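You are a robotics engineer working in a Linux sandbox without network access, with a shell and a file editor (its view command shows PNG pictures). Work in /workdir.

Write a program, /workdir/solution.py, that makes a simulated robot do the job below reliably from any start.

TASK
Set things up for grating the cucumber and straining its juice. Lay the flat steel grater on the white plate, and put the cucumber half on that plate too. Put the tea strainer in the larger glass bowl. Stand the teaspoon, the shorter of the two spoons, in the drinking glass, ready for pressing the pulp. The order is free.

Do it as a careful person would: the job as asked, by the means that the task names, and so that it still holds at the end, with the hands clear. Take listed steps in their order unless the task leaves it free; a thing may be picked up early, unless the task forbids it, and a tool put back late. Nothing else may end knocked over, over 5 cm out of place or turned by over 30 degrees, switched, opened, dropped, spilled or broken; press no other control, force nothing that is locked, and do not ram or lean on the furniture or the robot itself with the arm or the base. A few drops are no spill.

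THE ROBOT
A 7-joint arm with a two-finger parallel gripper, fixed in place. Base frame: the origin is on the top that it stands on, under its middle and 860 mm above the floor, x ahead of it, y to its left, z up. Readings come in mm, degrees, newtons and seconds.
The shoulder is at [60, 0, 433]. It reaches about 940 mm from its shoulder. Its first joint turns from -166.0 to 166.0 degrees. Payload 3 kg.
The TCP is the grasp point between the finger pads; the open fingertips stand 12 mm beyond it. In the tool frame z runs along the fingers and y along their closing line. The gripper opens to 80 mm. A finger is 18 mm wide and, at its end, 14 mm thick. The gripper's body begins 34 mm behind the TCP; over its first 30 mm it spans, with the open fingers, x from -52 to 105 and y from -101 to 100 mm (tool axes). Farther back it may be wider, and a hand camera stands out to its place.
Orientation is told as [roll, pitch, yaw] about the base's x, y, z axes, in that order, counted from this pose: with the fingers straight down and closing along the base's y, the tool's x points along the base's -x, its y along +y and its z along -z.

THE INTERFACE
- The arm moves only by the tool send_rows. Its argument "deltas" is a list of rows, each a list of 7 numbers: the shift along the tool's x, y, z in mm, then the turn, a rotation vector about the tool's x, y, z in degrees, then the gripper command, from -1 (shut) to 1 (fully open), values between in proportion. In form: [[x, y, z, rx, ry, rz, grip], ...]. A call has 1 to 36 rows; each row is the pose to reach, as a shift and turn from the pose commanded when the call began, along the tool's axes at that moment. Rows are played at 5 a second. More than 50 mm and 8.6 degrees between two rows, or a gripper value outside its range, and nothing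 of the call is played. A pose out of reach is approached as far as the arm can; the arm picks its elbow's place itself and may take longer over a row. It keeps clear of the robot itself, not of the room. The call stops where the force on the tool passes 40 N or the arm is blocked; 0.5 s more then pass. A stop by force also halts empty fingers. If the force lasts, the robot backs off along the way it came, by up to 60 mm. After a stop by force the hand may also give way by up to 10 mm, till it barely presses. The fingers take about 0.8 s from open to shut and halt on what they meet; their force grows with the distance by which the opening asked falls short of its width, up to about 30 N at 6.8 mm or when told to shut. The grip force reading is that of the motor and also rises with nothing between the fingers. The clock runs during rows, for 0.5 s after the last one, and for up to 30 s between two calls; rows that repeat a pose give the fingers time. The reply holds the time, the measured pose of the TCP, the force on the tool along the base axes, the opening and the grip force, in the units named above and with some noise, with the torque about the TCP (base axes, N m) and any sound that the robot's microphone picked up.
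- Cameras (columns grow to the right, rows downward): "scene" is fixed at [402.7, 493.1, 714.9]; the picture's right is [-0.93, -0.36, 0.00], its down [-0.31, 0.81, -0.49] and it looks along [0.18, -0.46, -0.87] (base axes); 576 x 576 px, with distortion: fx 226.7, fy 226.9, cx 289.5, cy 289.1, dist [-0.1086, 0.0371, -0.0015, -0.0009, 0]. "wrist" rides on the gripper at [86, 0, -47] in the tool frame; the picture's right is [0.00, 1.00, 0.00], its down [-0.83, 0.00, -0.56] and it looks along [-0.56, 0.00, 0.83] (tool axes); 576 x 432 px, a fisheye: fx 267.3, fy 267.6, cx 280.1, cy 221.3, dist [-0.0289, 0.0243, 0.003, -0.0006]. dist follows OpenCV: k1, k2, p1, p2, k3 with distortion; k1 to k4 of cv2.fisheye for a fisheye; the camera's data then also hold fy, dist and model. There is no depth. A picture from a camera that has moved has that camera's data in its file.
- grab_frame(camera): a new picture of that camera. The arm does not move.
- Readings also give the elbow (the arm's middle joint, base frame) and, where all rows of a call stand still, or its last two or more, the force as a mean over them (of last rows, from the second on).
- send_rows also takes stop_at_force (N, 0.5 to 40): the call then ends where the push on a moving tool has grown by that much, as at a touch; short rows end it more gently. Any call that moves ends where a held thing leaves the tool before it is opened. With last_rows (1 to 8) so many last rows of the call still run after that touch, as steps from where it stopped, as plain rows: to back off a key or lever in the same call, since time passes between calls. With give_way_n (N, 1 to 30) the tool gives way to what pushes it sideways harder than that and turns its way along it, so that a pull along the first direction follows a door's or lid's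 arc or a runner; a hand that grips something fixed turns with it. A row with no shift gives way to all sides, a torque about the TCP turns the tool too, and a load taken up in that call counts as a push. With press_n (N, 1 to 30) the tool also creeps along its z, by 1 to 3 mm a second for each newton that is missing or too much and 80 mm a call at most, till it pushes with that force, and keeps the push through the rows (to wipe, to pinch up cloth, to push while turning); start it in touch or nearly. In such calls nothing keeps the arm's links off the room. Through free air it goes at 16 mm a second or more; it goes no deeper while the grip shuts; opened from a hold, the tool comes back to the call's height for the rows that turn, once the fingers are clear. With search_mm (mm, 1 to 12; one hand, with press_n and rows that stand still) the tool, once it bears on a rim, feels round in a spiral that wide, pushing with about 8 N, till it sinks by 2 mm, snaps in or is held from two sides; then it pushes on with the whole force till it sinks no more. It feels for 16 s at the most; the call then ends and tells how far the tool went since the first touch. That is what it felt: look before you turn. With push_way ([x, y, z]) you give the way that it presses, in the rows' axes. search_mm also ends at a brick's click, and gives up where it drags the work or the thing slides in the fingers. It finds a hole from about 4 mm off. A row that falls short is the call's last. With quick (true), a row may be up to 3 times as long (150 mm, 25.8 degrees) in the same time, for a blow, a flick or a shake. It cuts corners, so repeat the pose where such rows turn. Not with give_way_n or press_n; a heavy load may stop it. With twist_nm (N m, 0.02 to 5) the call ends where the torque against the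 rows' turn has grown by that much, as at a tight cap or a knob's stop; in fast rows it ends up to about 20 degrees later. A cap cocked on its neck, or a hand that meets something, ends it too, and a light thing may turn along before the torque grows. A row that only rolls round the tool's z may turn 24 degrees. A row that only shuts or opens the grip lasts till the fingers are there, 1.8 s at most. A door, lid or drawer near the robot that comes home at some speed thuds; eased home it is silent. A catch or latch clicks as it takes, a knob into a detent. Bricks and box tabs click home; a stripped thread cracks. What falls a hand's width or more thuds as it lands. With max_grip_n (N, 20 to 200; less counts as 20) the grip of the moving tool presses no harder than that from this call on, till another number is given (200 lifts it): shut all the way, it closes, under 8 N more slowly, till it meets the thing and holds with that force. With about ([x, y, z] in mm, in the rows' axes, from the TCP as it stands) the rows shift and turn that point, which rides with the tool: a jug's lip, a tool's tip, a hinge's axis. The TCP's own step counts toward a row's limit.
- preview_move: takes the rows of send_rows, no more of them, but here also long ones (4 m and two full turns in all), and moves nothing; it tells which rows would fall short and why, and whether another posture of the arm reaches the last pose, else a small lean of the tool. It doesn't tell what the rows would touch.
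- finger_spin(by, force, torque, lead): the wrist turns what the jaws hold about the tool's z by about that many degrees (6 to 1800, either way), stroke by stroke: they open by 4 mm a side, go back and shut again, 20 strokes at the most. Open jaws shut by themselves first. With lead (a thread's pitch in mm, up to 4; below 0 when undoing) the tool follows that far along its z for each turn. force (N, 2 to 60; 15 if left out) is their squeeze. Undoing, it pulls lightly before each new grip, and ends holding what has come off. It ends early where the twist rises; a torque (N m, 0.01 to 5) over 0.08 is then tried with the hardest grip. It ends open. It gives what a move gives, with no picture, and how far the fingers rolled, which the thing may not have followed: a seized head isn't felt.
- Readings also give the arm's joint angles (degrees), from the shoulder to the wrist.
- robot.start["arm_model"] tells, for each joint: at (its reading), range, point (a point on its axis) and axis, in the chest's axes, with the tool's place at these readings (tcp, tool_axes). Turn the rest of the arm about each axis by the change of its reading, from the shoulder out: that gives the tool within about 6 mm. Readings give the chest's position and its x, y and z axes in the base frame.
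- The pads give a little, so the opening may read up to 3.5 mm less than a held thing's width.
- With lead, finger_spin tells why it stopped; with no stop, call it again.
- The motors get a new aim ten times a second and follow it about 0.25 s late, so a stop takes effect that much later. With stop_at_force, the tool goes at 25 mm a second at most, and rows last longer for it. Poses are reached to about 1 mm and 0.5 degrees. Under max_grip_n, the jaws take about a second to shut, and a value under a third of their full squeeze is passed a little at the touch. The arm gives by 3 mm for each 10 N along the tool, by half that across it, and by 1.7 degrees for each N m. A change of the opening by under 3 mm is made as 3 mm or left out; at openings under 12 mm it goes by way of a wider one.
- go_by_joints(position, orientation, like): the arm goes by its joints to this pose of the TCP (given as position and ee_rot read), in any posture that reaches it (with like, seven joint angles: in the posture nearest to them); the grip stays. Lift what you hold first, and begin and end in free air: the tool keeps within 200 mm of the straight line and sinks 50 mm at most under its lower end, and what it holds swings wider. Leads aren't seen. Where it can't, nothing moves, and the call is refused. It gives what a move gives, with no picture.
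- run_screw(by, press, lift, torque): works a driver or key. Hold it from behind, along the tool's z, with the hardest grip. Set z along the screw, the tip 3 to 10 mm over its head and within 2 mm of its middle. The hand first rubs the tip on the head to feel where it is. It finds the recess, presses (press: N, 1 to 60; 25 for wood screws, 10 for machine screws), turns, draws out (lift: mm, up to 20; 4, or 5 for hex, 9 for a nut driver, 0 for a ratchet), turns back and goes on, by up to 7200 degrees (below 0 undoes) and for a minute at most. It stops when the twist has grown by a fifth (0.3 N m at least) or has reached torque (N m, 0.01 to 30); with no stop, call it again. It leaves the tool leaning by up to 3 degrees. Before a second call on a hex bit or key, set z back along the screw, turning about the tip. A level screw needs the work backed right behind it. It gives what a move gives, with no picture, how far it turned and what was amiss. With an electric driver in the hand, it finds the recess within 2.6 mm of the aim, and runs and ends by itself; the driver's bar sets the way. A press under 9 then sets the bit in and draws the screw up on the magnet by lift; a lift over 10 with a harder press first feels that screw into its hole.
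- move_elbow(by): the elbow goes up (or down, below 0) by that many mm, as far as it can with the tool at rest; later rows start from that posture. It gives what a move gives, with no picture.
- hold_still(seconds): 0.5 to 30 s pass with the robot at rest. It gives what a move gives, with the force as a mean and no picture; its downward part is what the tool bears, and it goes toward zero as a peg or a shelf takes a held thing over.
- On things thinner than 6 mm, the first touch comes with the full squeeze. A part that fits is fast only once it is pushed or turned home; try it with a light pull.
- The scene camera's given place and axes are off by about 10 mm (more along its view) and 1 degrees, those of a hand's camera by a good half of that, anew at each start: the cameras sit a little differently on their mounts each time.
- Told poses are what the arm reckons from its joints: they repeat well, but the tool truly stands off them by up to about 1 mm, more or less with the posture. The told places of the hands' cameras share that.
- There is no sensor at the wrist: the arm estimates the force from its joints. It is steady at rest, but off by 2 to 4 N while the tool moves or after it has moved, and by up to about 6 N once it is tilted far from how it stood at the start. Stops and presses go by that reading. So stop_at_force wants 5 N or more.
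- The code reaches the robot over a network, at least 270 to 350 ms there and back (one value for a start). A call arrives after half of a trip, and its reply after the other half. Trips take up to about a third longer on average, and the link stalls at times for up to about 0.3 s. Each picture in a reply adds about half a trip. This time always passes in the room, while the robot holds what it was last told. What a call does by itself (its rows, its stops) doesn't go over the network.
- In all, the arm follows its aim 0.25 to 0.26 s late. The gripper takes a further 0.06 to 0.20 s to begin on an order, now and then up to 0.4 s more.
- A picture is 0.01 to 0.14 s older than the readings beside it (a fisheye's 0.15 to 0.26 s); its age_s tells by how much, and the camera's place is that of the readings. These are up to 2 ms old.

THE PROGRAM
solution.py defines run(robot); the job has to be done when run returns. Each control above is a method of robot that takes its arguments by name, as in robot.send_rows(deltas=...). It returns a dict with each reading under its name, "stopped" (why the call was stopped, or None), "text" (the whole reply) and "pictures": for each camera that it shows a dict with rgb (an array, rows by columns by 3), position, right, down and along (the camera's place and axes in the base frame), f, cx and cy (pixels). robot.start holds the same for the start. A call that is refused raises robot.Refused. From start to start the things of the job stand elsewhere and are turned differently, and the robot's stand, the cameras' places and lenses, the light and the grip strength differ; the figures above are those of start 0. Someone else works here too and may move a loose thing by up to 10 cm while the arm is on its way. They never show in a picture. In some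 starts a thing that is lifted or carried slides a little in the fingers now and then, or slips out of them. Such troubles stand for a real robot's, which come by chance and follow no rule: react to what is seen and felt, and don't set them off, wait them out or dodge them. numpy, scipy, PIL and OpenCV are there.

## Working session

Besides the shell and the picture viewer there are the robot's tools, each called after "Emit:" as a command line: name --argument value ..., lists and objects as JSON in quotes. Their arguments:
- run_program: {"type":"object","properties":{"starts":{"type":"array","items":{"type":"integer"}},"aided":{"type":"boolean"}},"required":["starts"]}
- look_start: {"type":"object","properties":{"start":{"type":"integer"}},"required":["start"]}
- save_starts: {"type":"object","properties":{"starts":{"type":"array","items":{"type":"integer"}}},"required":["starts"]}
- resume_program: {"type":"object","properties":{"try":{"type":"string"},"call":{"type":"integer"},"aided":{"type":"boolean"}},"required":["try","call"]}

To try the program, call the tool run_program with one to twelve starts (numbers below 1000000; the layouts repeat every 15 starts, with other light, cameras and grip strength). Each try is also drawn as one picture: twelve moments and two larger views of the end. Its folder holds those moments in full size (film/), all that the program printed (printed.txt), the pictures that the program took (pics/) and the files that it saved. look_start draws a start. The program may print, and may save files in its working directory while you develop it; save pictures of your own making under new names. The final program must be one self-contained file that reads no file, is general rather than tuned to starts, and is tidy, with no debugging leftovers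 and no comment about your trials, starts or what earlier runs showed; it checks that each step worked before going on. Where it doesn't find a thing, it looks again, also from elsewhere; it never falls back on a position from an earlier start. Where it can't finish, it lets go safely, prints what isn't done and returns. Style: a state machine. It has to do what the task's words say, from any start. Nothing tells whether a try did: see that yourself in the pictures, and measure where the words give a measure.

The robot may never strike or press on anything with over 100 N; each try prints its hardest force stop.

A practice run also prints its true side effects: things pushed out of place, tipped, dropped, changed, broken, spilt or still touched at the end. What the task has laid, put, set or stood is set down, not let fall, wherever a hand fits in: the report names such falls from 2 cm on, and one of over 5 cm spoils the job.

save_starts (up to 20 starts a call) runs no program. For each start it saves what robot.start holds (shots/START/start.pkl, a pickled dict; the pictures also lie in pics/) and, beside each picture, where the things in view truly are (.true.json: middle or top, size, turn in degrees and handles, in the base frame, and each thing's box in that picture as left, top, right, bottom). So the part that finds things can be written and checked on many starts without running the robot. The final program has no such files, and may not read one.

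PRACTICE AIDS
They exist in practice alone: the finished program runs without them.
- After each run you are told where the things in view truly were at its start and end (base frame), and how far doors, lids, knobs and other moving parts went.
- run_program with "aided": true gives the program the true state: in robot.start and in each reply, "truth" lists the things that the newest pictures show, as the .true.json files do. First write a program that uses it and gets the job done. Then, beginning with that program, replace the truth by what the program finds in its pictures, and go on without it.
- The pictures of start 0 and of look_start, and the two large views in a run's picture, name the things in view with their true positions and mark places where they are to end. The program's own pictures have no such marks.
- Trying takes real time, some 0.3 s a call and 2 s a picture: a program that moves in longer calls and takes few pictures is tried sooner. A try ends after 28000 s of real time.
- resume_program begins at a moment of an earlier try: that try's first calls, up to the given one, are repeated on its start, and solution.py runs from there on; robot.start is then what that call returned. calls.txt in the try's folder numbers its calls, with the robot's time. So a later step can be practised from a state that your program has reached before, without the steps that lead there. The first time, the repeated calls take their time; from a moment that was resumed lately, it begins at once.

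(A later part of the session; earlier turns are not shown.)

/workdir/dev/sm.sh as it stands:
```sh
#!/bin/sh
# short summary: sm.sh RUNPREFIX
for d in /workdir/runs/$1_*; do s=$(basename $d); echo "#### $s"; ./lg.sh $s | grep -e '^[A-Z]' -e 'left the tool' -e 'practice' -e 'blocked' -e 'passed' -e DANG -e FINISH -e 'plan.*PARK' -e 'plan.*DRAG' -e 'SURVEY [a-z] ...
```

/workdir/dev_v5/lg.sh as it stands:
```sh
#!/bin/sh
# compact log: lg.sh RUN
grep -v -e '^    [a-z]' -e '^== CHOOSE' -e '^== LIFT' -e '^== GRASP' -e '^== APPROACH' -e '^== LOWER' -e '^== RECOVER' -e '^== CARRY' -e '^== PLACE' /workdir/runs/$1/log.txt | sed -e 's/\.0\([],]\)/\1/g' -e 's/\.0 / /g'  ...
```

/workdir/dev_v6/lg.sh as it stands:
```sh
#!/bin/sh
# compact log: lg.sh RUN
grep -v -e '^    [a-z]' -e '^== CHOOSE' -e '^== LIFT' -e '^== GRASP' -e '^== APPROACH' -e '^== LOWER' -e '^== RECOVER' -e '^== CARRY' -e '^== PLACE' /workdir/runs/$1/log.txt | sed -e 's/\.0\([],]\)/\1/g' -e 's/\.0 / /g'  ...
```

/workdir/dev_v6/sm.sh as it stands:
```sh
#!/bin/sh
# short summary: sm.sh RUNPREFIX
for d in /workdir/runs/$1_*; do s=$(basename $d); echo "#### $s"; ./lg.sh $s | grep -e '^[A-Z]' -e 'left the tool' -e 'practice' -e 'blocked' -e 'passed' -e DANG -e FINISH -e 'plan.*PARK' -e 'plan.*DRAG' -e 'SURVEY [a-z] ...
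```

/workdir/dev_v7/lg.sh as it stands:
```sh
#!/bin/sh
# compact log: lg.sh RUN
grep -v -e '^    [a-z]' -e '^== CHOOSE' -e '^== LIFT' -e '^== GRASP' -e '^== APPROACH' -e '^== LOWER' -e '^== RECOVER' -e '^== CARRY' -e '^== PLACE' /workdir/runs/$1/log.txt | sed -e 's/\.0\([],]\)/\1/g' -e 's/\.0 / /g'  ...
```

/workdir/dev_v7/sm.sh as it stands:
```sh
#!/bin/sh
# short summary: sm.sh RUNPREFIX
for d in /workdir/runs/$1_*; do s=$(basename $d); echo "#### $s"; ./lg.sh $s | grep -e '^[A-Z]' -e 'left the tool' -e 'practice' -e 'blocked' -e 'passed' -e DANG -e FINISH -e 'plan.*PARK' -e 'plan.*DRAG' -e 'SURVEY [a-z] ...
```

```bash
cd /workdir/dev; ./sm.sh 036; echo; for s in 70 85 72 73 74; do grep '^    [a-z]' ../runs/036_start$s/log.txt | awk '{if($0~/None/) printf "%s:None ",$1; else {e="?"; for(i=1;i<=NF;i++) if($i=="err") e=$(i+1); printf "%s:%s ",$1,e}}'; echo; done; grep -e 'plan' -e placing -e 'route extra.*\[' -e 'left the' ../runs/036_start70/log.txt | head -40 | cut -c1-175
```

```text
#### 036_start70
 !! go_by_joints call 87 the held thing left the tool [96,-389,73] w 27.4
 !! send_rows call 115 stopped in row 5: the held thing left the tool [72,-418,57] w 24.5
The tea strainer is not where it was thought to be.
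== SURVEY tea strainer call 207 t 429
The tea strainer is not where it was thought to be.
== SURVEY tea strainer call 294 t 596
The tea strainer is not where it was thought to be.
== SURVEY tea strainer call 367 t 730
 plan 4.5 PARK [44,0,36] 70 50 a-20 b-23 cam- [75,19,-1,151,12,41,4] 
 !! send_rows call 511 stopped in row 5: the held thing left the tool [264,-396,66] w 0.0
== FINISH tea strainer call 569 t 1150 real 849 MB 346
#### 036_start72
 plan 5.8 PARK [44,0,36] 70 -35 a-25 b17 cam- [31,11,-16,170,-14,29,-5] 
 plan 4.3 PARK [-17,0,8] 7 0 a-0 b8 cam+ [-4,68,2,63,-4,42,-86] 
DESCEND: the teaspoon does not show where it was
== FINISH tea strainer call 293 t 616 real 520 MB 285
#### 036_start73
== FINISH tea strainer call 204 t 395 real 295 MB 276
#### 036_start74
== FINISH tea strainer call 200 t 376 real 293 MB 286
#### 036_start85
 plan 4.2 PARK [44,0,36] 70 50 a-20 b-23 cam- [70,19,3,150,9,40,6] 
== FINISH tea strainer call 259 t 502 real 384 MB 285

grater:6.4 cucumber:3.1 tea:None teaspoon:3.5 tablespoon:4.4 plate:4.4 large:4.0 drinking:2.3 small:2.5 dish:3.3 bottle:9.4 
grater:4.3 cucumber:0.8 tea:0.8 teaspoon:3.1 tablespoon:3.1 plate:0.9 large:1.2 drinking:0.4 small:2.2 dish:3.0 bottle:10.4 
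grater:0.8 cucumber:0.1 tea:0.8 teaspoon:3.1 tablespoon:2.6 plate:2.8 large:1.6 drinking:1.6 small:0.9 dish:3.9 bottle:5.5 
grater:2.0 cucumber:3.9 tea:0.1 teaspoon:0.6 tablespoon:1.2 plate:1.3 large:0.7 drinking:3.0 small:0.8 dish:0.5 bottle:3.8 
grater:4.1 cucumber:2.6 tea:1.4 teaspoon:2.4 tablespoon:2.8 plate:3.8 large:1.1 drinking:1.8 small:2.0 dish:350.1 bottle:6.3 
   plan 3.0 DELIVER [32, 0, 2] 66 0.0 a25 b-0 cam+ [-96, 35, -4, 122, -2, 48, -8] 
   placing 0.7 DELIVER [320, -56, 18] y150 t4  tool tilt 21 way [[240, -233, 71], [240, -233, 56], [292, -40, 56], [292, -40, 29]] shows True
   route extra (0, 0) [[206, -292, 65], [260, -245, 60]]
   !! go_by_joints call 87 the held thing left the tool [96, -389, 73] w 27.4
   plan 2.9 DELIVER [32, 0, 2] 66 0.0 a25 b0 cam+ [-87, 31, 0, 131, -9, 43, -6] 
   !! send_rows call 115 stopped in row 5: the held thing left the tool [72, -418, 57] w 24.5
   plan 3.9 DELIVER [65, 0, 2] 66 0.0 a25 b0 cam+ [-88, 29, 0, 135, -9, 41, -6] 
   placing 1.1 DELIVER [318, -67, 18] y135 t4  tool tilt 21 way [[217, -223, 65], [217, -223, 54], [271, -20, 54], [271, -20, 26]] shows True
   route extra (0, 0) [[172, -364, 73], [257, -264, 57]]
   plan 2.2 DELIVER [8, 0, 21] 38 0.0 a35 b0 cam+ [-116, 22, -2, 150, -8, 43, -3] 
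   placing 1.3 DELIVER [242, -100, 26] y150 t0  tool tilt 35 way [[236, -216, 66], [236, -216, 55], [236, -96, 55], [236, -96, 28]] shows True
   route extra (0, 0) [[232, -214, 64]]
   plan 4.5 PARK [44, 0, 36] 70 50 a-20 b-23 cam- [75, 19, -1, 151, 12, 41, 4] 
   placing 1.4 PARK [98, 438, 24] y59 t0  tool tilt 30 way [[121, 476, 112], [121, 476, 37]] shows False
   route extra (0, 0) [[98, 440, 100]]
   plan 2.4 DELIVER [-10, 0, 22] 17 0.0 a15 b0 cam- [107, 29, -13, 153, 15, -14, 26] 
   placing 1.4 DELIVER [532, 133, 57] y40 t33  tool tilt 18 way [[403, 197, 153], [403, 197, 134], [524, 127, 134], [524, 127, 60]] shows True
   route extra (0, 0) [[410, 203, 149]]
   plan 2.8 DELIVER [-48, 0, 3] 7 0.0 a15 b-0 cam+ [-68, 30, 3, 135, 18, 28, 24] 
   !! send_rows call 511 stopped in row 5: the held thing left the tool [264, -396, 66] w 0.0
   plan 3.0 DELIVER [-38, 0, 4] 7 0.0 a25 b-0 cam+ [-69, 32, 2, 129, 22, 41, 19] 
   placing 1.6 DELIVER [414, -326, 75] y-90 t66  tool tilt 41 way [[359, -413, 217], [359, -413, 207], [414, -317, 207], [414, -317, 113]] shows True
   route extra (0, 0) [[295, -389, 172], [359, -422, 177]]
```

```bash
cd /workdir; ls; ls dev; wc -l dev/s*.py
```

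```text
__pycache__
dev
dev_v1
dev_v2
dev_v3
dev_v4
dev_v5
dev_v6
dev_v7
dev_v8
dev_v9
pics
runs
shots
solution.py
start0
base.py
build.sh
collect.py
ctl.py
dev_tail.py
ends.py
final.py
final.sh
gt.npy
gt.py
holds.pkl
kin.py
lay.py
lg.sh
lib0.py
mont.py
mt.pkl
mt2.pkl
ov.py
p1.py
p2.py
p3.py
p4.py
p5.py
p6.py
pad.py
pad2.py
ped.py
pics.py
probe1.py
probe2.py
probe3.py
raw.py
rec.py
room.py
room2.py
s1_arm.py
s2_space.py
s3_sight.py
s4_things.py
s5_models.py
s6_plan.py
s7_run.py
shape.py
shape2.py
sm.sh
sol.py
sub.py
t1.py
t10.py
t11.py
t12.py
t13.py
t14.py
t15.py
t16.py
t17.py
t18.py
t19.py
t2.py
t20.py
t21.py
t22.py
t23.py
t24.py
t25.py
t26.py
t27.py
t28.py
t29.py
t3.py
t30.py
t31.py
t32.py
t33.py
t34.py
t35.py
t36.py
t37.py
t38.py
t39.py
t4.py
t40.py
t41.py
t42.py
t43.py
t44.py
t45.py
t46.py
t47.py
t48.py
t49.py
t5.py
t50.py
t51.py
t52.py
t6.py
t7.py
t8.py
t9.py
v1.py
v2.py
v3.py
v4.py
   220 dev/s1_arm.py
   313 dev/s2_space.py
   162 dev/s3_sight.py
   180 dev/s4_things.py
   376 dev/s5_models.py
   202 dev/s6_plan.py
   600 dev/s7_run.py
    12 dev/shape.py
    27 dev/shape2.py
  2054 dev/sol.py
     6 dev/sub.py
  4152 total
```

```bash
cd /workdir/dev; ./lg.sh 036_start70 | head -70; cat s7_run.py
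```

```text
== ORIENT  call 0 t 0
 table [269,-65,0] -91 0.92
== SURVEY  call 7 t 10
 find tea strainer score 0.06 [419,640,24] y-1 t0 true [78,272,24] y9 t0 err 501.8 pic 21 views 2
 find tea strainer score 0.06 [502,639,24] y-3 t0 true [78,272,24] y9 t0 err 560.4 pic 23 views 2
== LOCATE grater call 62 t 137
 find plate score 0.93 [270,-55,0] true [271,-56,11] err 1.7 pic 25 views 2
 find grater score 0.74 [-35,-471,2] y90 t0 true [-32,-473,2] y91 t0 err 3.2 pic 27 views 2
 plan 3 DELIVER [32,0,2] 66 0 a25 b-0 cam+ [-96,35,-4,122,-2,48,-8] 
 track grater score 0.62 seen 0.74 rival 0.62 at 1 [-34,-470,2] y90 t0 true [-32,-473,2] y91 t0 err 3.6 pic 28
== DESCEND grater call 75 t 162
 track grater score 0.38 seen 0.74 rival 0.38 at 0 [-35,-470,2] y91 t0 true [-32,-473,2] y91 t0 err 4.1 pic 29
 !! send_rows call 81 stopped in row 7: force changed by as much as was aske [-35,-438,15] w 80.0
 down off [-0.2,-0.3,2] F [0.4,1,0.2] w 80 gf 0.1
 shut off [-0.1,-0.4,2] F [0.2,0.6,-0.7] w 64.3 gf 26.3
 hold w 64.3 n 40 present 0.66 best 0.66 [0,0,0]  [-34,-483,64] y90 t0 true [-32,-486,64] y91 t0 err 3.5 pic 31
 placing 0.7 DELIVER [320,-56,18] y150 t4  tool tilt 21 way [[240,-233,71],[240,-233,56],[292,-40,56],[292,-40,29]] shows True
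 route extra (0,0) [[206,-292,65],[260,-245,60]]
 !! go_by_joints call 87 the held thing left the tool [96,-389,73] w 27.4
CARRY: the grater has slipped out
== LOCATE grater call 89 t 186
 find plate score 0.93 [269,-53,0] true [271,-56,11] err 3.3 pic 33 views 2
 propped grater score 0.82 (flat 0.80) [81,-440,4] y108 t2 true [81,-444,2] y108 t0 err 4 pic 36
 find grater score 0.80 [81,-440,2] y108 t0 true [81,-444,2] y108 t0 err 4.2 pic 36 views 3
 plan 2.9 DELIVER [32,0,2] 66 0 a25 b0 cam+ [-87,31,0,131,-9,43,-6] 
 track grater score 0.66 seen 0.80 rival 0.66 at 4 [78,-441,2] y107 t0 true [81,-444,2] y108 t0 err 4.7 pic 37
== DESCEND grater call 105 t 229
 track grater score 0.31 seen 0.80 rival 0.31 at 0 [78,-441,2] y107 t0 true [81,-444,2] y108 t0 err 4.4 pic 38
 !! send_rows call 111 stopped in row 7: force changed by as much as was aske [69,-410,15] w 80.0
 down off [0.5,-0.4,2] F [-0.3,0.5,1.1] w 80 gf 0.0
 shut off [0.4,0,1.9] F [0,0.3,1] w 64.3 gf 25.8
 !! send_rows call 115 stopped in row 5: the held thing left the tool [72,-418,57] w 24.5
LIFT: the grater has slipped out
== LOCATE grater call 118 t 252
 find plate score 0.93 [270,-53,0] true [271,-56,11] err 3 pic 41 views 2
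 propped grater score 0.82 (flat 0.82) [75,-449,2] y107 t1 true [76,-451,2] y108 t0 err 1.8 pic 44
 find grater score 0.82 [75,-449,2] y107 t0 true [76,-451,2] y108 t0 err 2.4 pic 44 views 3
 plan 3.9 DELIVER [65,0,2] 66 0 a25 b0 cam+ [-88,29,0,135,-9,41,-6] 
 track grater score 0.47 seen 0.82 rival 0.48 at 2 [74,-448,2] y107 t0 true [76,-451,2] y108 t0 err 3.5 pic 45
== DESCEND grater call 132 t 291
 track grater score 0.17 seen 0.82 rival 0.17 at 6 [79,-452,2] y109 t0 true [76,-451,2] y108 t0 err 2.8 pic 46
 !! send_rows call 138 stopped in row 7: force changed by as much as was aske [55,-386,15] w 79.5
 down off [0.3,-0.3,2] F [0,-0.8,1.1] w 79.5 gf 0.1
 shut off [0,0.8,2.1] F [0.1,-0.8,0.4] w 64 gf 25.9
 placing 1.1 DELIVER [318,-67,18] y135 t4  tool tilt 21 way [[217,-223,65],[217,-223,54],[271,-20,54],[271,-20,26]] shows True
 route extra (0,0) [[172,-364,73],[257,-264,57]]
 track plate score 0.57 seen 0.93 rival 0.57 at 2 [269,-55,0] true [271,-56,11] err 2.3 pic 49
 track plate score 0.61 seen 0.93 rival 0.61 at 2 [270,-55,0] true [271,-56,11] err 1.9 pic 50
 down off [0.2,-0.4,-0.2] F [-0.6,-0.3,0.3] w 64 gf 25.7
== CHECK grater call 152 t 329
 find plate score 0.91 [269,-52,0] true [271,-56,11] err 4 pic 52 views 2
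 placed grater score 0.65 met True [319,-67,17] y135 t5 true [322,-68,19] y135 t5 err 3.2 pic 52
== LOCATE cucumber half call 157 t 336
 find plate score 0.91 [269,-53,0] true [271,-56,11] err 3.1 pic 54 views 2
 find cucumber half score 0.99 [-81,-225,19] y73 t0 true [-82,-229,19] y73 t3 err 3.7 pic 56 views 2
 plan 2.2 DELIVER [8,0,21] 38 0 a35 b0 cam+ [-116,22,-2,150,-8,43,-3] 
 track cucumber half score 0.98 seen 0.99 rival 0.98 at 2 [-83,-225,19] y71 t0 true [-82,-229,19] y73 t3 err 4.4 pic 57
== DESCEND cucumber half call 170 t 360
 track cucumber half score 0.97 seen 0.99 rival 0.97 at 2 [-85,-226,19] y71 t0 true [-82,-229,19] y73 t3 err 4 pic 58
 down off [0.1,-0.3,0.4] F [0.2,-0.5,-1.4] w 65.9 gf 0.0
 shut off [0.1,-0.3,0.3] F [0.4,-0.3,-1.1] w 38.4 gf 17.2
 placing 1.3 DELIVER [242,-100,26] y150 t0  tool tilt 35 way [[236,-216,66],[236,-216,55],[236,-96,55],[236,-96,28]] shows True
 route extra (0,0) [[232,-214,64]]
 track plate score 0.55 seen 0.91 rival 0.55 at 3 [270,-57,0] true [271,-56,11] err 1.7 pic 61
 track plate score 0.63 seen 0.91 rival 0.63 at 2 [271,-55,0] true [271,-56,11] err 1.4 pic 62
 down off [-0.2,-0.1,0.7] F [0.8,0.5,3.7] w 38.4 gf 17.3
== CHECK cucumber half call 189 t 394
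 find plate score 0.91 [269,-53,0] true [271,-56,11] err 3.1 pic 64 views 2
 placed grater score 0.62 met True [320,-67,23] y135 t8 true [322,-68,19] y135 t5 err 2.3 pic 64
 placed cucumber half score 0.88 met True [243,-98,33] y154 t0 true [246,-100,25] y151 t3 err 3.1 pic 64


# ---------------------------------------------------------------- what the robot knows of the table


def drawn_in(way):
    """A pose of the tool, toward that heading, so high and so near that it needs no knowledge of the room."""
    return frame(SHOULDER * (1, 1, 0), way) @ frame([340, 0, 320], 0, -10) @ DOWN


def slides(x=0.0, z=0.0, pitch=0.0):
    """Motions of a thing between the pads, in the tool frame. It swings about the fingertips."""
    return frame(np.stack(np.broadcast_arrays(x, 0, z + 6), -1), 0, pitch) @ frame([0, 0, -6])


class Load:
    """The thing in the hand, and its pose in the tool frame."""

    def __init__(self, thing, view):
        self.thing = thing
        self.hold = self.first_hold = np.linalg.inv(view.tool) @ thing.pose
        self.marks = thing.outline.snapped(thing.pose, view) if thing.outline.kind == "edges" else None
        self.dangles = False        # it has swung so far that its pose is lost

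    def cover(self):
        return self.thing.cover(self.hold)

    def swept(self):
        """Balls round all that the thing may take up while it is carried, as it may swing in the fingers."""
        angles = np.arange(-90, 91, 22.5) if self.dangles else self.thing.swing * np.array([-1, 0, 1])
        return np.vstack([self.thing.cover(hold) for hold in slides(pitch=angles) @ self.hold])

    def follow(self, view):
        """Sees whether the thing has slid or swung between the fingers since it was taken."""
        if self.marks is None or len(self.marks.points) < 20 or self.dangles:
            return
        x, z, pitch = combinations(range(-12, 13, 2), (-2, 0, 2, 4, 7), range(-40, 41, 2))
        holds = np.concatenate([slides(x, z, pitch) @ self.first_hold, [self.hold]])
        *scores, present = self.marks.scores(view.tool @ holds, [view])
        best = np.argmax(scores * (1 - 0.006 * abs(x) - 0.015 * abs(z) - 0.004 * abs(pitch)))
        self.dangles = max(scores) + self.thing.outline.scores(view.tool @ holds[::7], [view]).max() < 0.35
        note("hold", self, view, present, scores[best], (x[best], z[best], pitch[best]), holds[best])
        if scores[best] > max(0.25, 1.35 * present):
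            self.hold = holds[best]


class Scene:
    """Takes pictures, and keeps where the table and the things are and what the hand holds."""

    def __init__(self, arm):
        self.arm, self.things = arm, all_things()
        self.mount, self.table = frame(), None
        self.overview, self.guesses, self.surveys = [], {}, 0
        self.load = self.view = None        # what is in the hand, and the newest picture

    def others(self, *left_out):
        carried = self.load and self.load.thing
        return [thing for thing in self.things.values() if thing.pose is not None and thing not in (carried, *left_out)]

    def space(self, without=None, hollow=(), margin=1.0):
        """The free space as far as it is known, with the hand as it is. The hand may enter the hollow things."""
        if self.table is None:
            return Space([])
        obstacles = [part for thing in self.others(without, *hollow) for part in thing.obstacles()]
        bowl, glass, bottle = (self.things[name] for name in ("large bowl", "drinking glass", "bottle"))
        gap = -2000 if bowl.pose is None else (np.linalg.inv(self.table) @ bowl.pose)[0, 3]
        height = BOTTLE_HEIGHT if bowl.pose is None or bottle.pose is None else JAR_HEIGHT
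        zones = [block(self.table, xs, (BACK_ROW, 400), (-50, height), 3)
                 for xs in ((-3000, gap - 125), (gap + 125, 3000))]
        if not self.overview:
            zones.append(block(self.table, (-750, 750), (-400, 400), (-50, BOTTLE_HEIGHT), 3))
        berths = [post(deep.pose[:3, 3], deep.wall[-1][0] + 70, HANDLE_HEIGHT if deep.filled else deep.wall[-1][1], 0)
                  for deep in (bowl, glass) if deep.pose is not None]
        clutter = ([thing.obstacles()[0] for thing in self.others() if thing.wall] + STAND + table_edges(self.table)
                   + [replace(zone, margin=50) for zone in zones])
        clutter = [replace(region, heights=(-900, 2000)) for region in clutter]
        return Space(obstacles + furniture(self.table), zones, berths,
                     [Vessel(thing.pose[:3, 3], thing.wall, margin) for thing in hollow],
                     clutter if self.load else [],
                     self.arm.width, self.load.swept() if self.load else NO_LOAD)

    def space_round(self, thing):
        """The free space for taking a thing, which may lie in or on a vessel."""
        points = thing.cover(thing.pose)[:, :2]
        hollow = [other for other in self.others() if other.wall and len(other.wall) > 1
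                  and length(points - other.pose[:2, 3]).min() < other.wall[-1][0]]
        return self.space(thing, hollow, 3.0)

    def picture(self):
        picture = self.arm.robot.grab_frame(camera="wrist")["pictures"]["wrist"]
        self.view = View(picture, self.arm.pose, self.arm.width, self.mount)
        return self.view

    def glance(self):
        """A picture of what lies beyond the load, if there is one."""
        view = self.picture()
        if self.load:
            self.load.follow(view)
            view.hide(self.load.cover())
        return view

    def ensure_hold(self):
        if self.load and self.arm.held_width() < 0.5:
            raise Trouble(f"the {self.load.thing.name} has slipped out")

    def look(self, place, distance, slants, vain=(), across=None):
        """Views of a place, one for each slant, each from another side."""
        views, space = [], self.space()
        for slant in slants:
            others = [view.pose for view in views]
            for joints in viewpoints(place, distance, slant, space, self.arm.joints, others, vain, across):
                arrived = self.arm.travel(joints, space)
                self.ensure_hold()
                if arrived:
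                    views.append(self.glance())
                    break
        return views

    def look_round(self, ways):
        """Views toward each of the headings, with the hand drawn in."""
        arm, views = self.arm, []
        now = heading(arm.pose[:3, 3] - SHOULDER)
        arm.glide(shifted(arm.pose, drawn_in(now)[:3, 3] - arm.pose[:3, 3]), step=40)
        for way in sorted(ways, reverse=bool(now > 0)):
            if arm.reach(drawn_in(way), Space([])):
                views.append(self.picture())
        return views

    def survey(self):
        """Looks over all of the table that is in reach, each time from other places, and finds the things."""
        offset, slant, views = 110 * (self.surveys % 2), 20 * (self.surveys % 3), []
        self.surveys += 1
        for row, y in enumerate((-270, -30, 200)):
            for x in np.arange(-560, 650, 240)[::-1 if row % 2 else 1] + offset:
                place = apply(self.table, [(x, y, 0)])[0]
                if length(place) > 100 and length(place - SHOULDER * (1, 1, 0)) < 1000:
                    views += self.look(place * max(1, 270 / length(place)), 310, [slant])
        if len(views) < 3:
            raise Trouble("the table could not be looked over")
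        chart = Chart(views, self.table, TABLE_HALF + 20)
        found = []
        for thing in self.things.values():
            if not thing.placed:
                fits = [fit for fit in thing.search(chart) if not any(thing.clashes(fit[0], other) for other in found)]
                self.guesses[thing] = [pose for pose, score in fits if score >= 0.4 * thing.least]
                if thing.seen and not thing.lost:
                    found.append(thing)
                elif fits and fits[0][1] >= thing.least and thing.is_believed(*fits[0]):
                    thing.pose = fits[0][0]
                    found.append(thing)
        marks = [self.things[name] for name in ("plate", "drinking glass", "grater")]
        marks = [thing for thing in marks if thing.pose is not None]
        if marks and not self.overview:
            self.mount = true_mount(self.mount, views, marks)
        self.overview = views

    def chart(self, thing, views, footing, half):
        """A chart for finding the thing near a level frame on the table."""
        taken = [(other.pose[:3, 3], other.wall[-1][0]) for other in self.others(thing) if other.wall and other.seen]
        return Chart(views, footing, (half, half), taken)

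    def find(self, thing, slants=(0, 25)):
        """Looks closely where the thing was last seen, then where else it might be. Returns the views that show it."""
        seen = []
        guesses = ([] if thing.pose is None else [thing.pose] * 2) + self.guesses.get(thing, [])
        while guesses and len(seen) < (1 if self.load else 5):
            guess = guesses.pop(0)
            middle = thing.middle(guess)
            if sum(length(middle - place) < 50 for place in seen) > (guess is thing.pose):
                continue
            seen.append(middle)
            views = self.look(middle, thing.view_distance(), slants, thing.vain, None if thing.wall else guess[:3, 0])
            if not views:
                continue
            chart = self.chart(thing, views, frame(guess[:3, 3] * (1, 1, 0)), 150)
            pose, score = thing.locate(chart, wide=thing.was_left_near(guess))
            note("find", thing.name, pose, score, len(views))
            free = not any(thing.clashes(pose, other) for other in self.others(thing) if other.seen or thing.handled)
            if free and not self.load and length(thing.middle(pose) - middle) >= 50 and score >= 0.5 * thing.least:
                guesses.insert(0, pose)
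            elif free and thing.is_believed(pose, score):
                if not (self.load and thing.stays_at(pose)):
                    self.move_contents(thing, pose)
                    thing.pose, thing.seen = pose, score
< truncated lines 255-351 >
... state machine. Each state is the method of its name, which returns the next state."""

    def __init__(self, robot):
        self.arm = Arm(robot)
        self.scene = Scene(self.arm)
        self.jobs = all_jobs(self.scene.things)
        self.job = self.thing = self.target = self.errand = self.move = self.grip = None
        self.sighted = False        # whether the target has been looked at since the thing was taken
        self.snags = 0              # troubles since the thing was taken

    def run(self):
        state, troubles = State.ORIENT, 0
        while state is not State.END:
            note("state", state.name, self)
            try:
                state = getattr(self, state.name.lower())()
            except (Trouble, self.arm.robot.Refused) as trouble:
                print(f"{state.name}: {trouble}")
                troubles += 1
                if state in (State.ORIENT, State.LET_GO, State.WITHDRAW):
                    state = State.FINISH
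                elif troubles < MAX_TROUBLES:
                    state = State.RECOVER
                else:
                    state = State.LET_GO if self.scene.load else State.WITHDRAW

    def take_up(self, job):
        self.job, self.thing, self.target, self.move = job, job.thing, job.target, None

    def places(self, errand):
        if errand is Errand.PARK:
            return self.scene.parking_places(self.thing)
        return self.job.in_target(self.job.places[0]), self.job.places[1]

    def placing_space(self, errand, hold, grip):
        hollow = [self.target] if errand is Errand.DELIVER else []
        return replace(self.scene.space(self.thing, hollow), opening=grip.parted(), load=self.thing.cover(hold))

    def placing(self, errand, places, hold, grip, near):
        """The best move that sets the thing down at one of the places, if held so; or None."""
        dangling = self.scene.load and self.scene.load.dangles
        rise = self.job.rise if errand is Errand.DELIVER else 150 if dangling else 75
        return place_move(*places, rise, hold, self.placing_space(errand, hold, grip), near)

    def plan(self, errand, grips):
        """The pick that is cheapest together with its placing, as (cost, errand, move, grip)."""
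        best, places = (np.inf, errand, None, None), self.places(errand)
        picks = pick_moves(self.thing, grips, places, self.scene.space_round(self.thing), self.arm.joints,
                           self.job.misses)
        for count, (move, grip, least) in enumerate(picks):
            if least + 0.5 > best[0] or count > (80 if best[0] > AWKWARD else 30):
                break
            hold = np.linalg.inv(move.way[-1]) @ grip.turned(self.thing.pose)
            placing = self.placing(errand, places, hold, grip, move.posture)
            if placing is not None and move.cost + placing.cost < best[0]:
                best = move.cost + placing.cost, errand, move, grip
        return best

    def plan_drag(self):
        scene, thing = self.scene, self.thing
        shifts = DRAG_LENGTH * unit(np.arange(0, 360, 20))
        scene.view.hide(thing.cover(np.linalg.inv(scene.view.tool) @ thing.pose) + (0, 0, 0, 8))
        costs = scene.unhandiness(thing, frame(shifts) @ thing.footing(), [scene.view], 25)
        move = drag_move(thing, shifts, costs, scene.space_round(thing), self.arm.joints)
        return np.inf, Errand.DRAG, move, Grip((0, 0, 0), 0, 0)

    def ensure_target(self):
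        """Sees in the newest picture that the target is still there. One that never shows past the load is trusted."""
        if self.job.alarms < MAX_ALARMS and self.scene.shows(self.target, self.arm.pose):
            if self.scene.track(self.target, 0.14, 0.35) is None:
                self.job.alarms += 1
                raise Trouble(f"the {self.target.name} does not show where it was")

    def release(self):
        arm, scene = self.arm, self.scene
        self.thing.pose, scene.load = arm.pose @ scene.load.hold, None
        arm.set_opening(self.grip.parted())
        arm.play(way_out(arm.told), stop_at_force=2 * TOUCH)

    def orient(self):
        views = []
        for ways in ((-90, -30, 30, 90), (-60, 0, 60), (-120, -15, 120)):
            views += self.scene.look_round(ways)
            mount = find_mount(views) if views else None
            if mount is not None:
                for view in views:
                    view.set_mount(mount)
                table, score = find_table(views)
                note("table", table[:3, 3], heading(table[:2, 0]), score)
                if score > 0.9:
                    self.scene.mount, self.scene.table = mount, table
                    return State.SURVEY
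        raise Trouble("the table was not found")

    def survey(self):
        if self.scene.surveys < MAX_SURVEYS:
            self.scene.survey()
            for thing in [job.thing for job in self.jobs if job.thing.pose is None]:
                self.scene.find(thing)
        return State.CHOOSE

    def choose(self):
        waiting = [job for job in self.jobs if not job.thing.placed and job.tries < MAX_TRIES and job.idle < MAX_IDLE]
        if not waiting:
            return State.REVIEW
        self.take_up(min(waiting, key=lambda job: job.idle // 4))
        self.job.tries += 1
        self.job.idle += 1
        return State.LOCATE

    def locate(self):
        job, thing = self.job, self.thing
        self.arm.set_opening(FULL_OPENING)
        views = self.scene.find(self.target)
        if not views:
            print(f"The {self.target.name} is not where it was thought to be.")
            return State.SURVEY
        if not (thing.handled and job.is_shown_met(views)
                or self.scene.find(thing, (0, 25, 25) if thing.handled else (0, 25))):
            print(f"The {thing.name} is not where it was thought to be.")
            return State.SURVEY
        if not job.is_met_by(thing.pose):
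            return State.APPROACH
        self.target.filled = True
        thing.placed = job.checked = job.may_fall or not thing.fallen
        return State.CHOOSE if thing.placed else State.APPROACH

    def approach(self):
        job, thing = self.job, self.thing
        best = self.plan(Errand.DELIVER, [grip for grip in thing.grips if not grip.for_parking])
        if best[0] > AWKWARD * (1 + thing.handled * job.tries / 2):
            best = min(best, self.plan(Errand.PARK, thing.grips), key=lambda plan: plan[0])
        if best[2] is None or (len(job.misses) > 2 and best[0] > AWKWARD):
            best = min(best, self.plan(Errand.PARK, thing.skewed_grips()), key=lambda plan: plan[0])
        if (best[2] is None or len(job.misses) > 3) and thing.pressable is not None and not job.is_met_by(thing.pose):
            drag = self.plan_drag()
            best = best if drag[2] is None else drag
        self.errand, self.move, self.grip = best[1:]
        note("plan", best[0], self)
        if self.move is None:
            thing.placed = job.is_met_by(thing.pose)
            raise Trouble(f"no way to take the {thing.name}")
        job.misses.append(self.grip)
        if not self.arm.travel(self.move.posture, self.scene.space()):
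            raise Trouble(f"no way to the {thing.name}")
        self.scene.picture()
        shift = self.scene.track(thing, 0.25)
        if shift is None:
            raise Trouble(f"the {thing.name} does not show where it was")
        thing.pose, self.move.way = shift @ thing.pose, shift @ self.move.way
        return State.DESCEND

    def descend(self):
        arm, scene, move, thing = self.arm, self.scene, self.move, self.thing
        if not (arm.set_opening(self.grip.opening) and arm.glide(move.way[0])
                and arm.glide(move.near_end(), step=10, stop_at_force=TOUCH)):
            raise Trouble(f"the fingers did not get down to the {thing.name}")
        scene.picture()
        if scene.track(thing, 0.15) is None:
            raise Trouble(f"the {thing.name} does not show where it was")
        if arm.glide(shifted(move.way[-1], 5 * UP), step=10, stop_at_force=TOUCH):
            arm.glide(move.way[-1], step=0.8, stop_at_force=0.75 * TOUCH)
        note("down", self)
        if pose_gap(arm.pose, move.way[-1])[0] > 10:
            raise Trouble(f"the fingers did not get down to the {thing.name}")
        thing.handled = True
        for job in self.jobs:
            job.checked = False
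        return State.DRAG if self.errand is Errand.DRAG else State.GRASP

    def drag(self):
        arm, start = self.arm, self.arm.pose
        rows = [start] * 8 + list(between(start, shifted(start, self.move.drag), 6))
        arm.play(rows, press_n=DRAG_PRESS, push_way=(-UP @ start[:3, :3]).tolist())
        note("down", self)
        self.thing.pose = shifted(self.thing.pose, (arm.pose - start)[:3, 3] * (1, 1, 0))
        self.job.misses.clear()
        arm.glide(shifted(arm.pose, 60 * UP))
        return State.CHOOSE

    def grasp(self):
        arm, scene, thing = self.arm, self.scene, self.thing
        arm.play([shifted(arm.pose, 0.2 * UP)])
        arm.set_opening(0, max_grip_n=self.grip.force)
        thing.pose = self.grip.turned(thing.pose)
        width = arm.held_width()
        note("shut", self)
        if not max(0.7 * self.grip.width - 4, 0.5) < width < self.grip.width + 8:
            raise Trouble(f"the fingers missed the {thing.name}")
        scene.load = Load(thing, scene.picture())
        self.sighted, self.snags, self.job.idle = False, 0, 0
        return State.LIFT

    def lift(self):
        space, way = self.scene.space(), between(self.arm.told, self.move.way[0], 12)
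        enough = (space.lowest(way) > LIFT_HEIGHT) & (space.hand_room(way) > 15)
        lifted = self.arm.play(way[:enough.argmax() + 1] if enough.any() else way)
        self.scene.ensure_hold()
        if not lifted:
            raise Trouble(f"the {self.thing.name} did not come up")
        self.job.misses.clear()
        self.scene.glance()
        return State.CARRY

    def sight(self):
        self.sighted = True
        if self.scene.look(self.target.middle(), self.target.view_distance(), [45]):
            self.ensure_target()
        return State.CARRY

    def seek(self):
        self.sighted = True
        if not self.scene.find(self.target, (45, 25)):
            print(f"The {self.target.name} can't be found past the {self.thing.name}.")
            self.errand = Errand.PARK
        return State.CARRY

    def carry(self):
        arm, scene, load = self.arm, self.scene, self.scene.load
        if load.dangles or not 0.55 * self.grip.width < arm.width < self.grip.width + 8:
            print(f"The {self.thing.name} has turned in the fingers.")
            self.errand = Errand.PARK
        self.move = self.placing(self.errand, self.places(self.errand), load.hold, self.grip, arm.joints)
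        if self.move is None:
            raise Trouble(f"no way to set the {self.thing.name} down")
        if self.errand is Errand.DELIVER:
            self.move = from_aside(self.move, self.target, self.placing_space(self.errand, load.hold, self.grip),
                                   scene.space(), arm.pose, partial(scene.shows, self.target))
            is_tall = self.target.wall[-1][1] > LIFT_HEIGHT
            if is_tall and not (self.sighted or scene.shows(self.target, self.move.way[0])):
                return State.SIGHT
        note("placing", self)
        arrived = arm.travel(self.move.posture, scene.space())
        scene.ensure_hold()
        if not arrived:
            raise Trouble(f"the {self.thing.name} did not get to its place")
        return State.LOWER

    def lower(self):
        arm, scene, move = self.arm, self.scene, self.move
        planned = scene.load.cover()
        scene.glance()
        if self.errand is Errand.PARK:
            return State.PLACE
        if scene.load.dangles or length(planned - scene.load.cover()).max() > 6 and self.snags < 3:
            print(f"The {self.thing.name} has slid in the fingers.")
            self.snags += 1
            return State.CARRY
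        self.ensure_target()
        lowered = arm.glide(*move.way[:-1], step=16) and arm.glide(move.near_end(), step=10, stop_at_force=TOUCH)
        scene.ensure_hold()
        if not lowered:
            raise Trouble(f"the {self.thing.name} did not get down")
        scene.picture().hide(scene.load.cover())
        self.ensure_target()
        return State.PLACE

    def place(self):
        arm, move = self.arm, self.move
        arm.glide(move.way[-1], step=10, stop_at_force=TOUCH)
        note("down", self)
        self.scene.ensure_hold()
        if self.errand is Errand.DELIVER and pose_gap(arm.pose, move.way[-1])[0] > 12:
            raise Trouble(f"the {self.thing.name} did not get down")
        self.release()
        self.thing.fallen = False
        return State.CHOOSE if self.errand is Errand.PARK else State.CHECK

    def check(self):
        jobs = [job for job in self.jobs if job is self.job or (job.target is self.target and job.thing.placed)]
        self.target.filled = True
        self.arm.set_opening(FULL_OPENING)
        views = self.scene.find(self.target)
        for job in jobs:
            job.checked, job.thing.placed = True, bool(views) and job.is_shown_met(views)
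        return State.CHOOSE

    def recover(self):
        arm, scene, thing = self.arm, self.scene, self.thing
        if scene.load and arm.held_width() < 0.5:
            thing.pose, scene.load = arm.pose @ scene.load.hold, None
            thing.pose, thing.fallen = thing.footing(), True
        if not scene.load and arm.grip < 1:
            arm.set_opening(self.grip.opening)
        if self.move is not None and len(self.move.way_back(arm.pose)):
            arm.glide(*self.move.way_back(arm.pose))
        if not scene.load:
            return State.CHOOSE
        self.snags += 1
        if self.snags > 3:
            self.errand = Errand.PARK
        return State.LET_GO if self.snags > 6 else State.CARRY if self.errand is Errand.PARK else State.SEEK

    def let_go(self):
        arm = self.arm
        lowest = Space([], opening=arm.width, load=self.scene.load.cover()).lowest(arm.pose) + 4
        arm.glide(shifted(arm.told, -lowest * UP), step=10, stop_at_force=TOUCH)
        self.release()
        return State.CHOOSE

    def review(self):
        unchecked = [job for job in self.jobs if job.thing.placed and not job.checked]
        if not unchecked:
            return State.WITHDRAW
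        self.take_up(unchecked[0])
        return State.CHECK

    def withdraw(self):
        if not self.arm.reach(drawn_in(heading(self.arm.pose[:3, 3] - SHOULDER)), self.scene.space()):
            raise Trouble("the hand was not drawn in")
        return State.FINISH

    def finish(self):
        for job in self.jobs:
            print("Done:" if job.thing.placed else "Not done:", job.words)
        return State.END


def run(robot):
    Program(robot).run()
```

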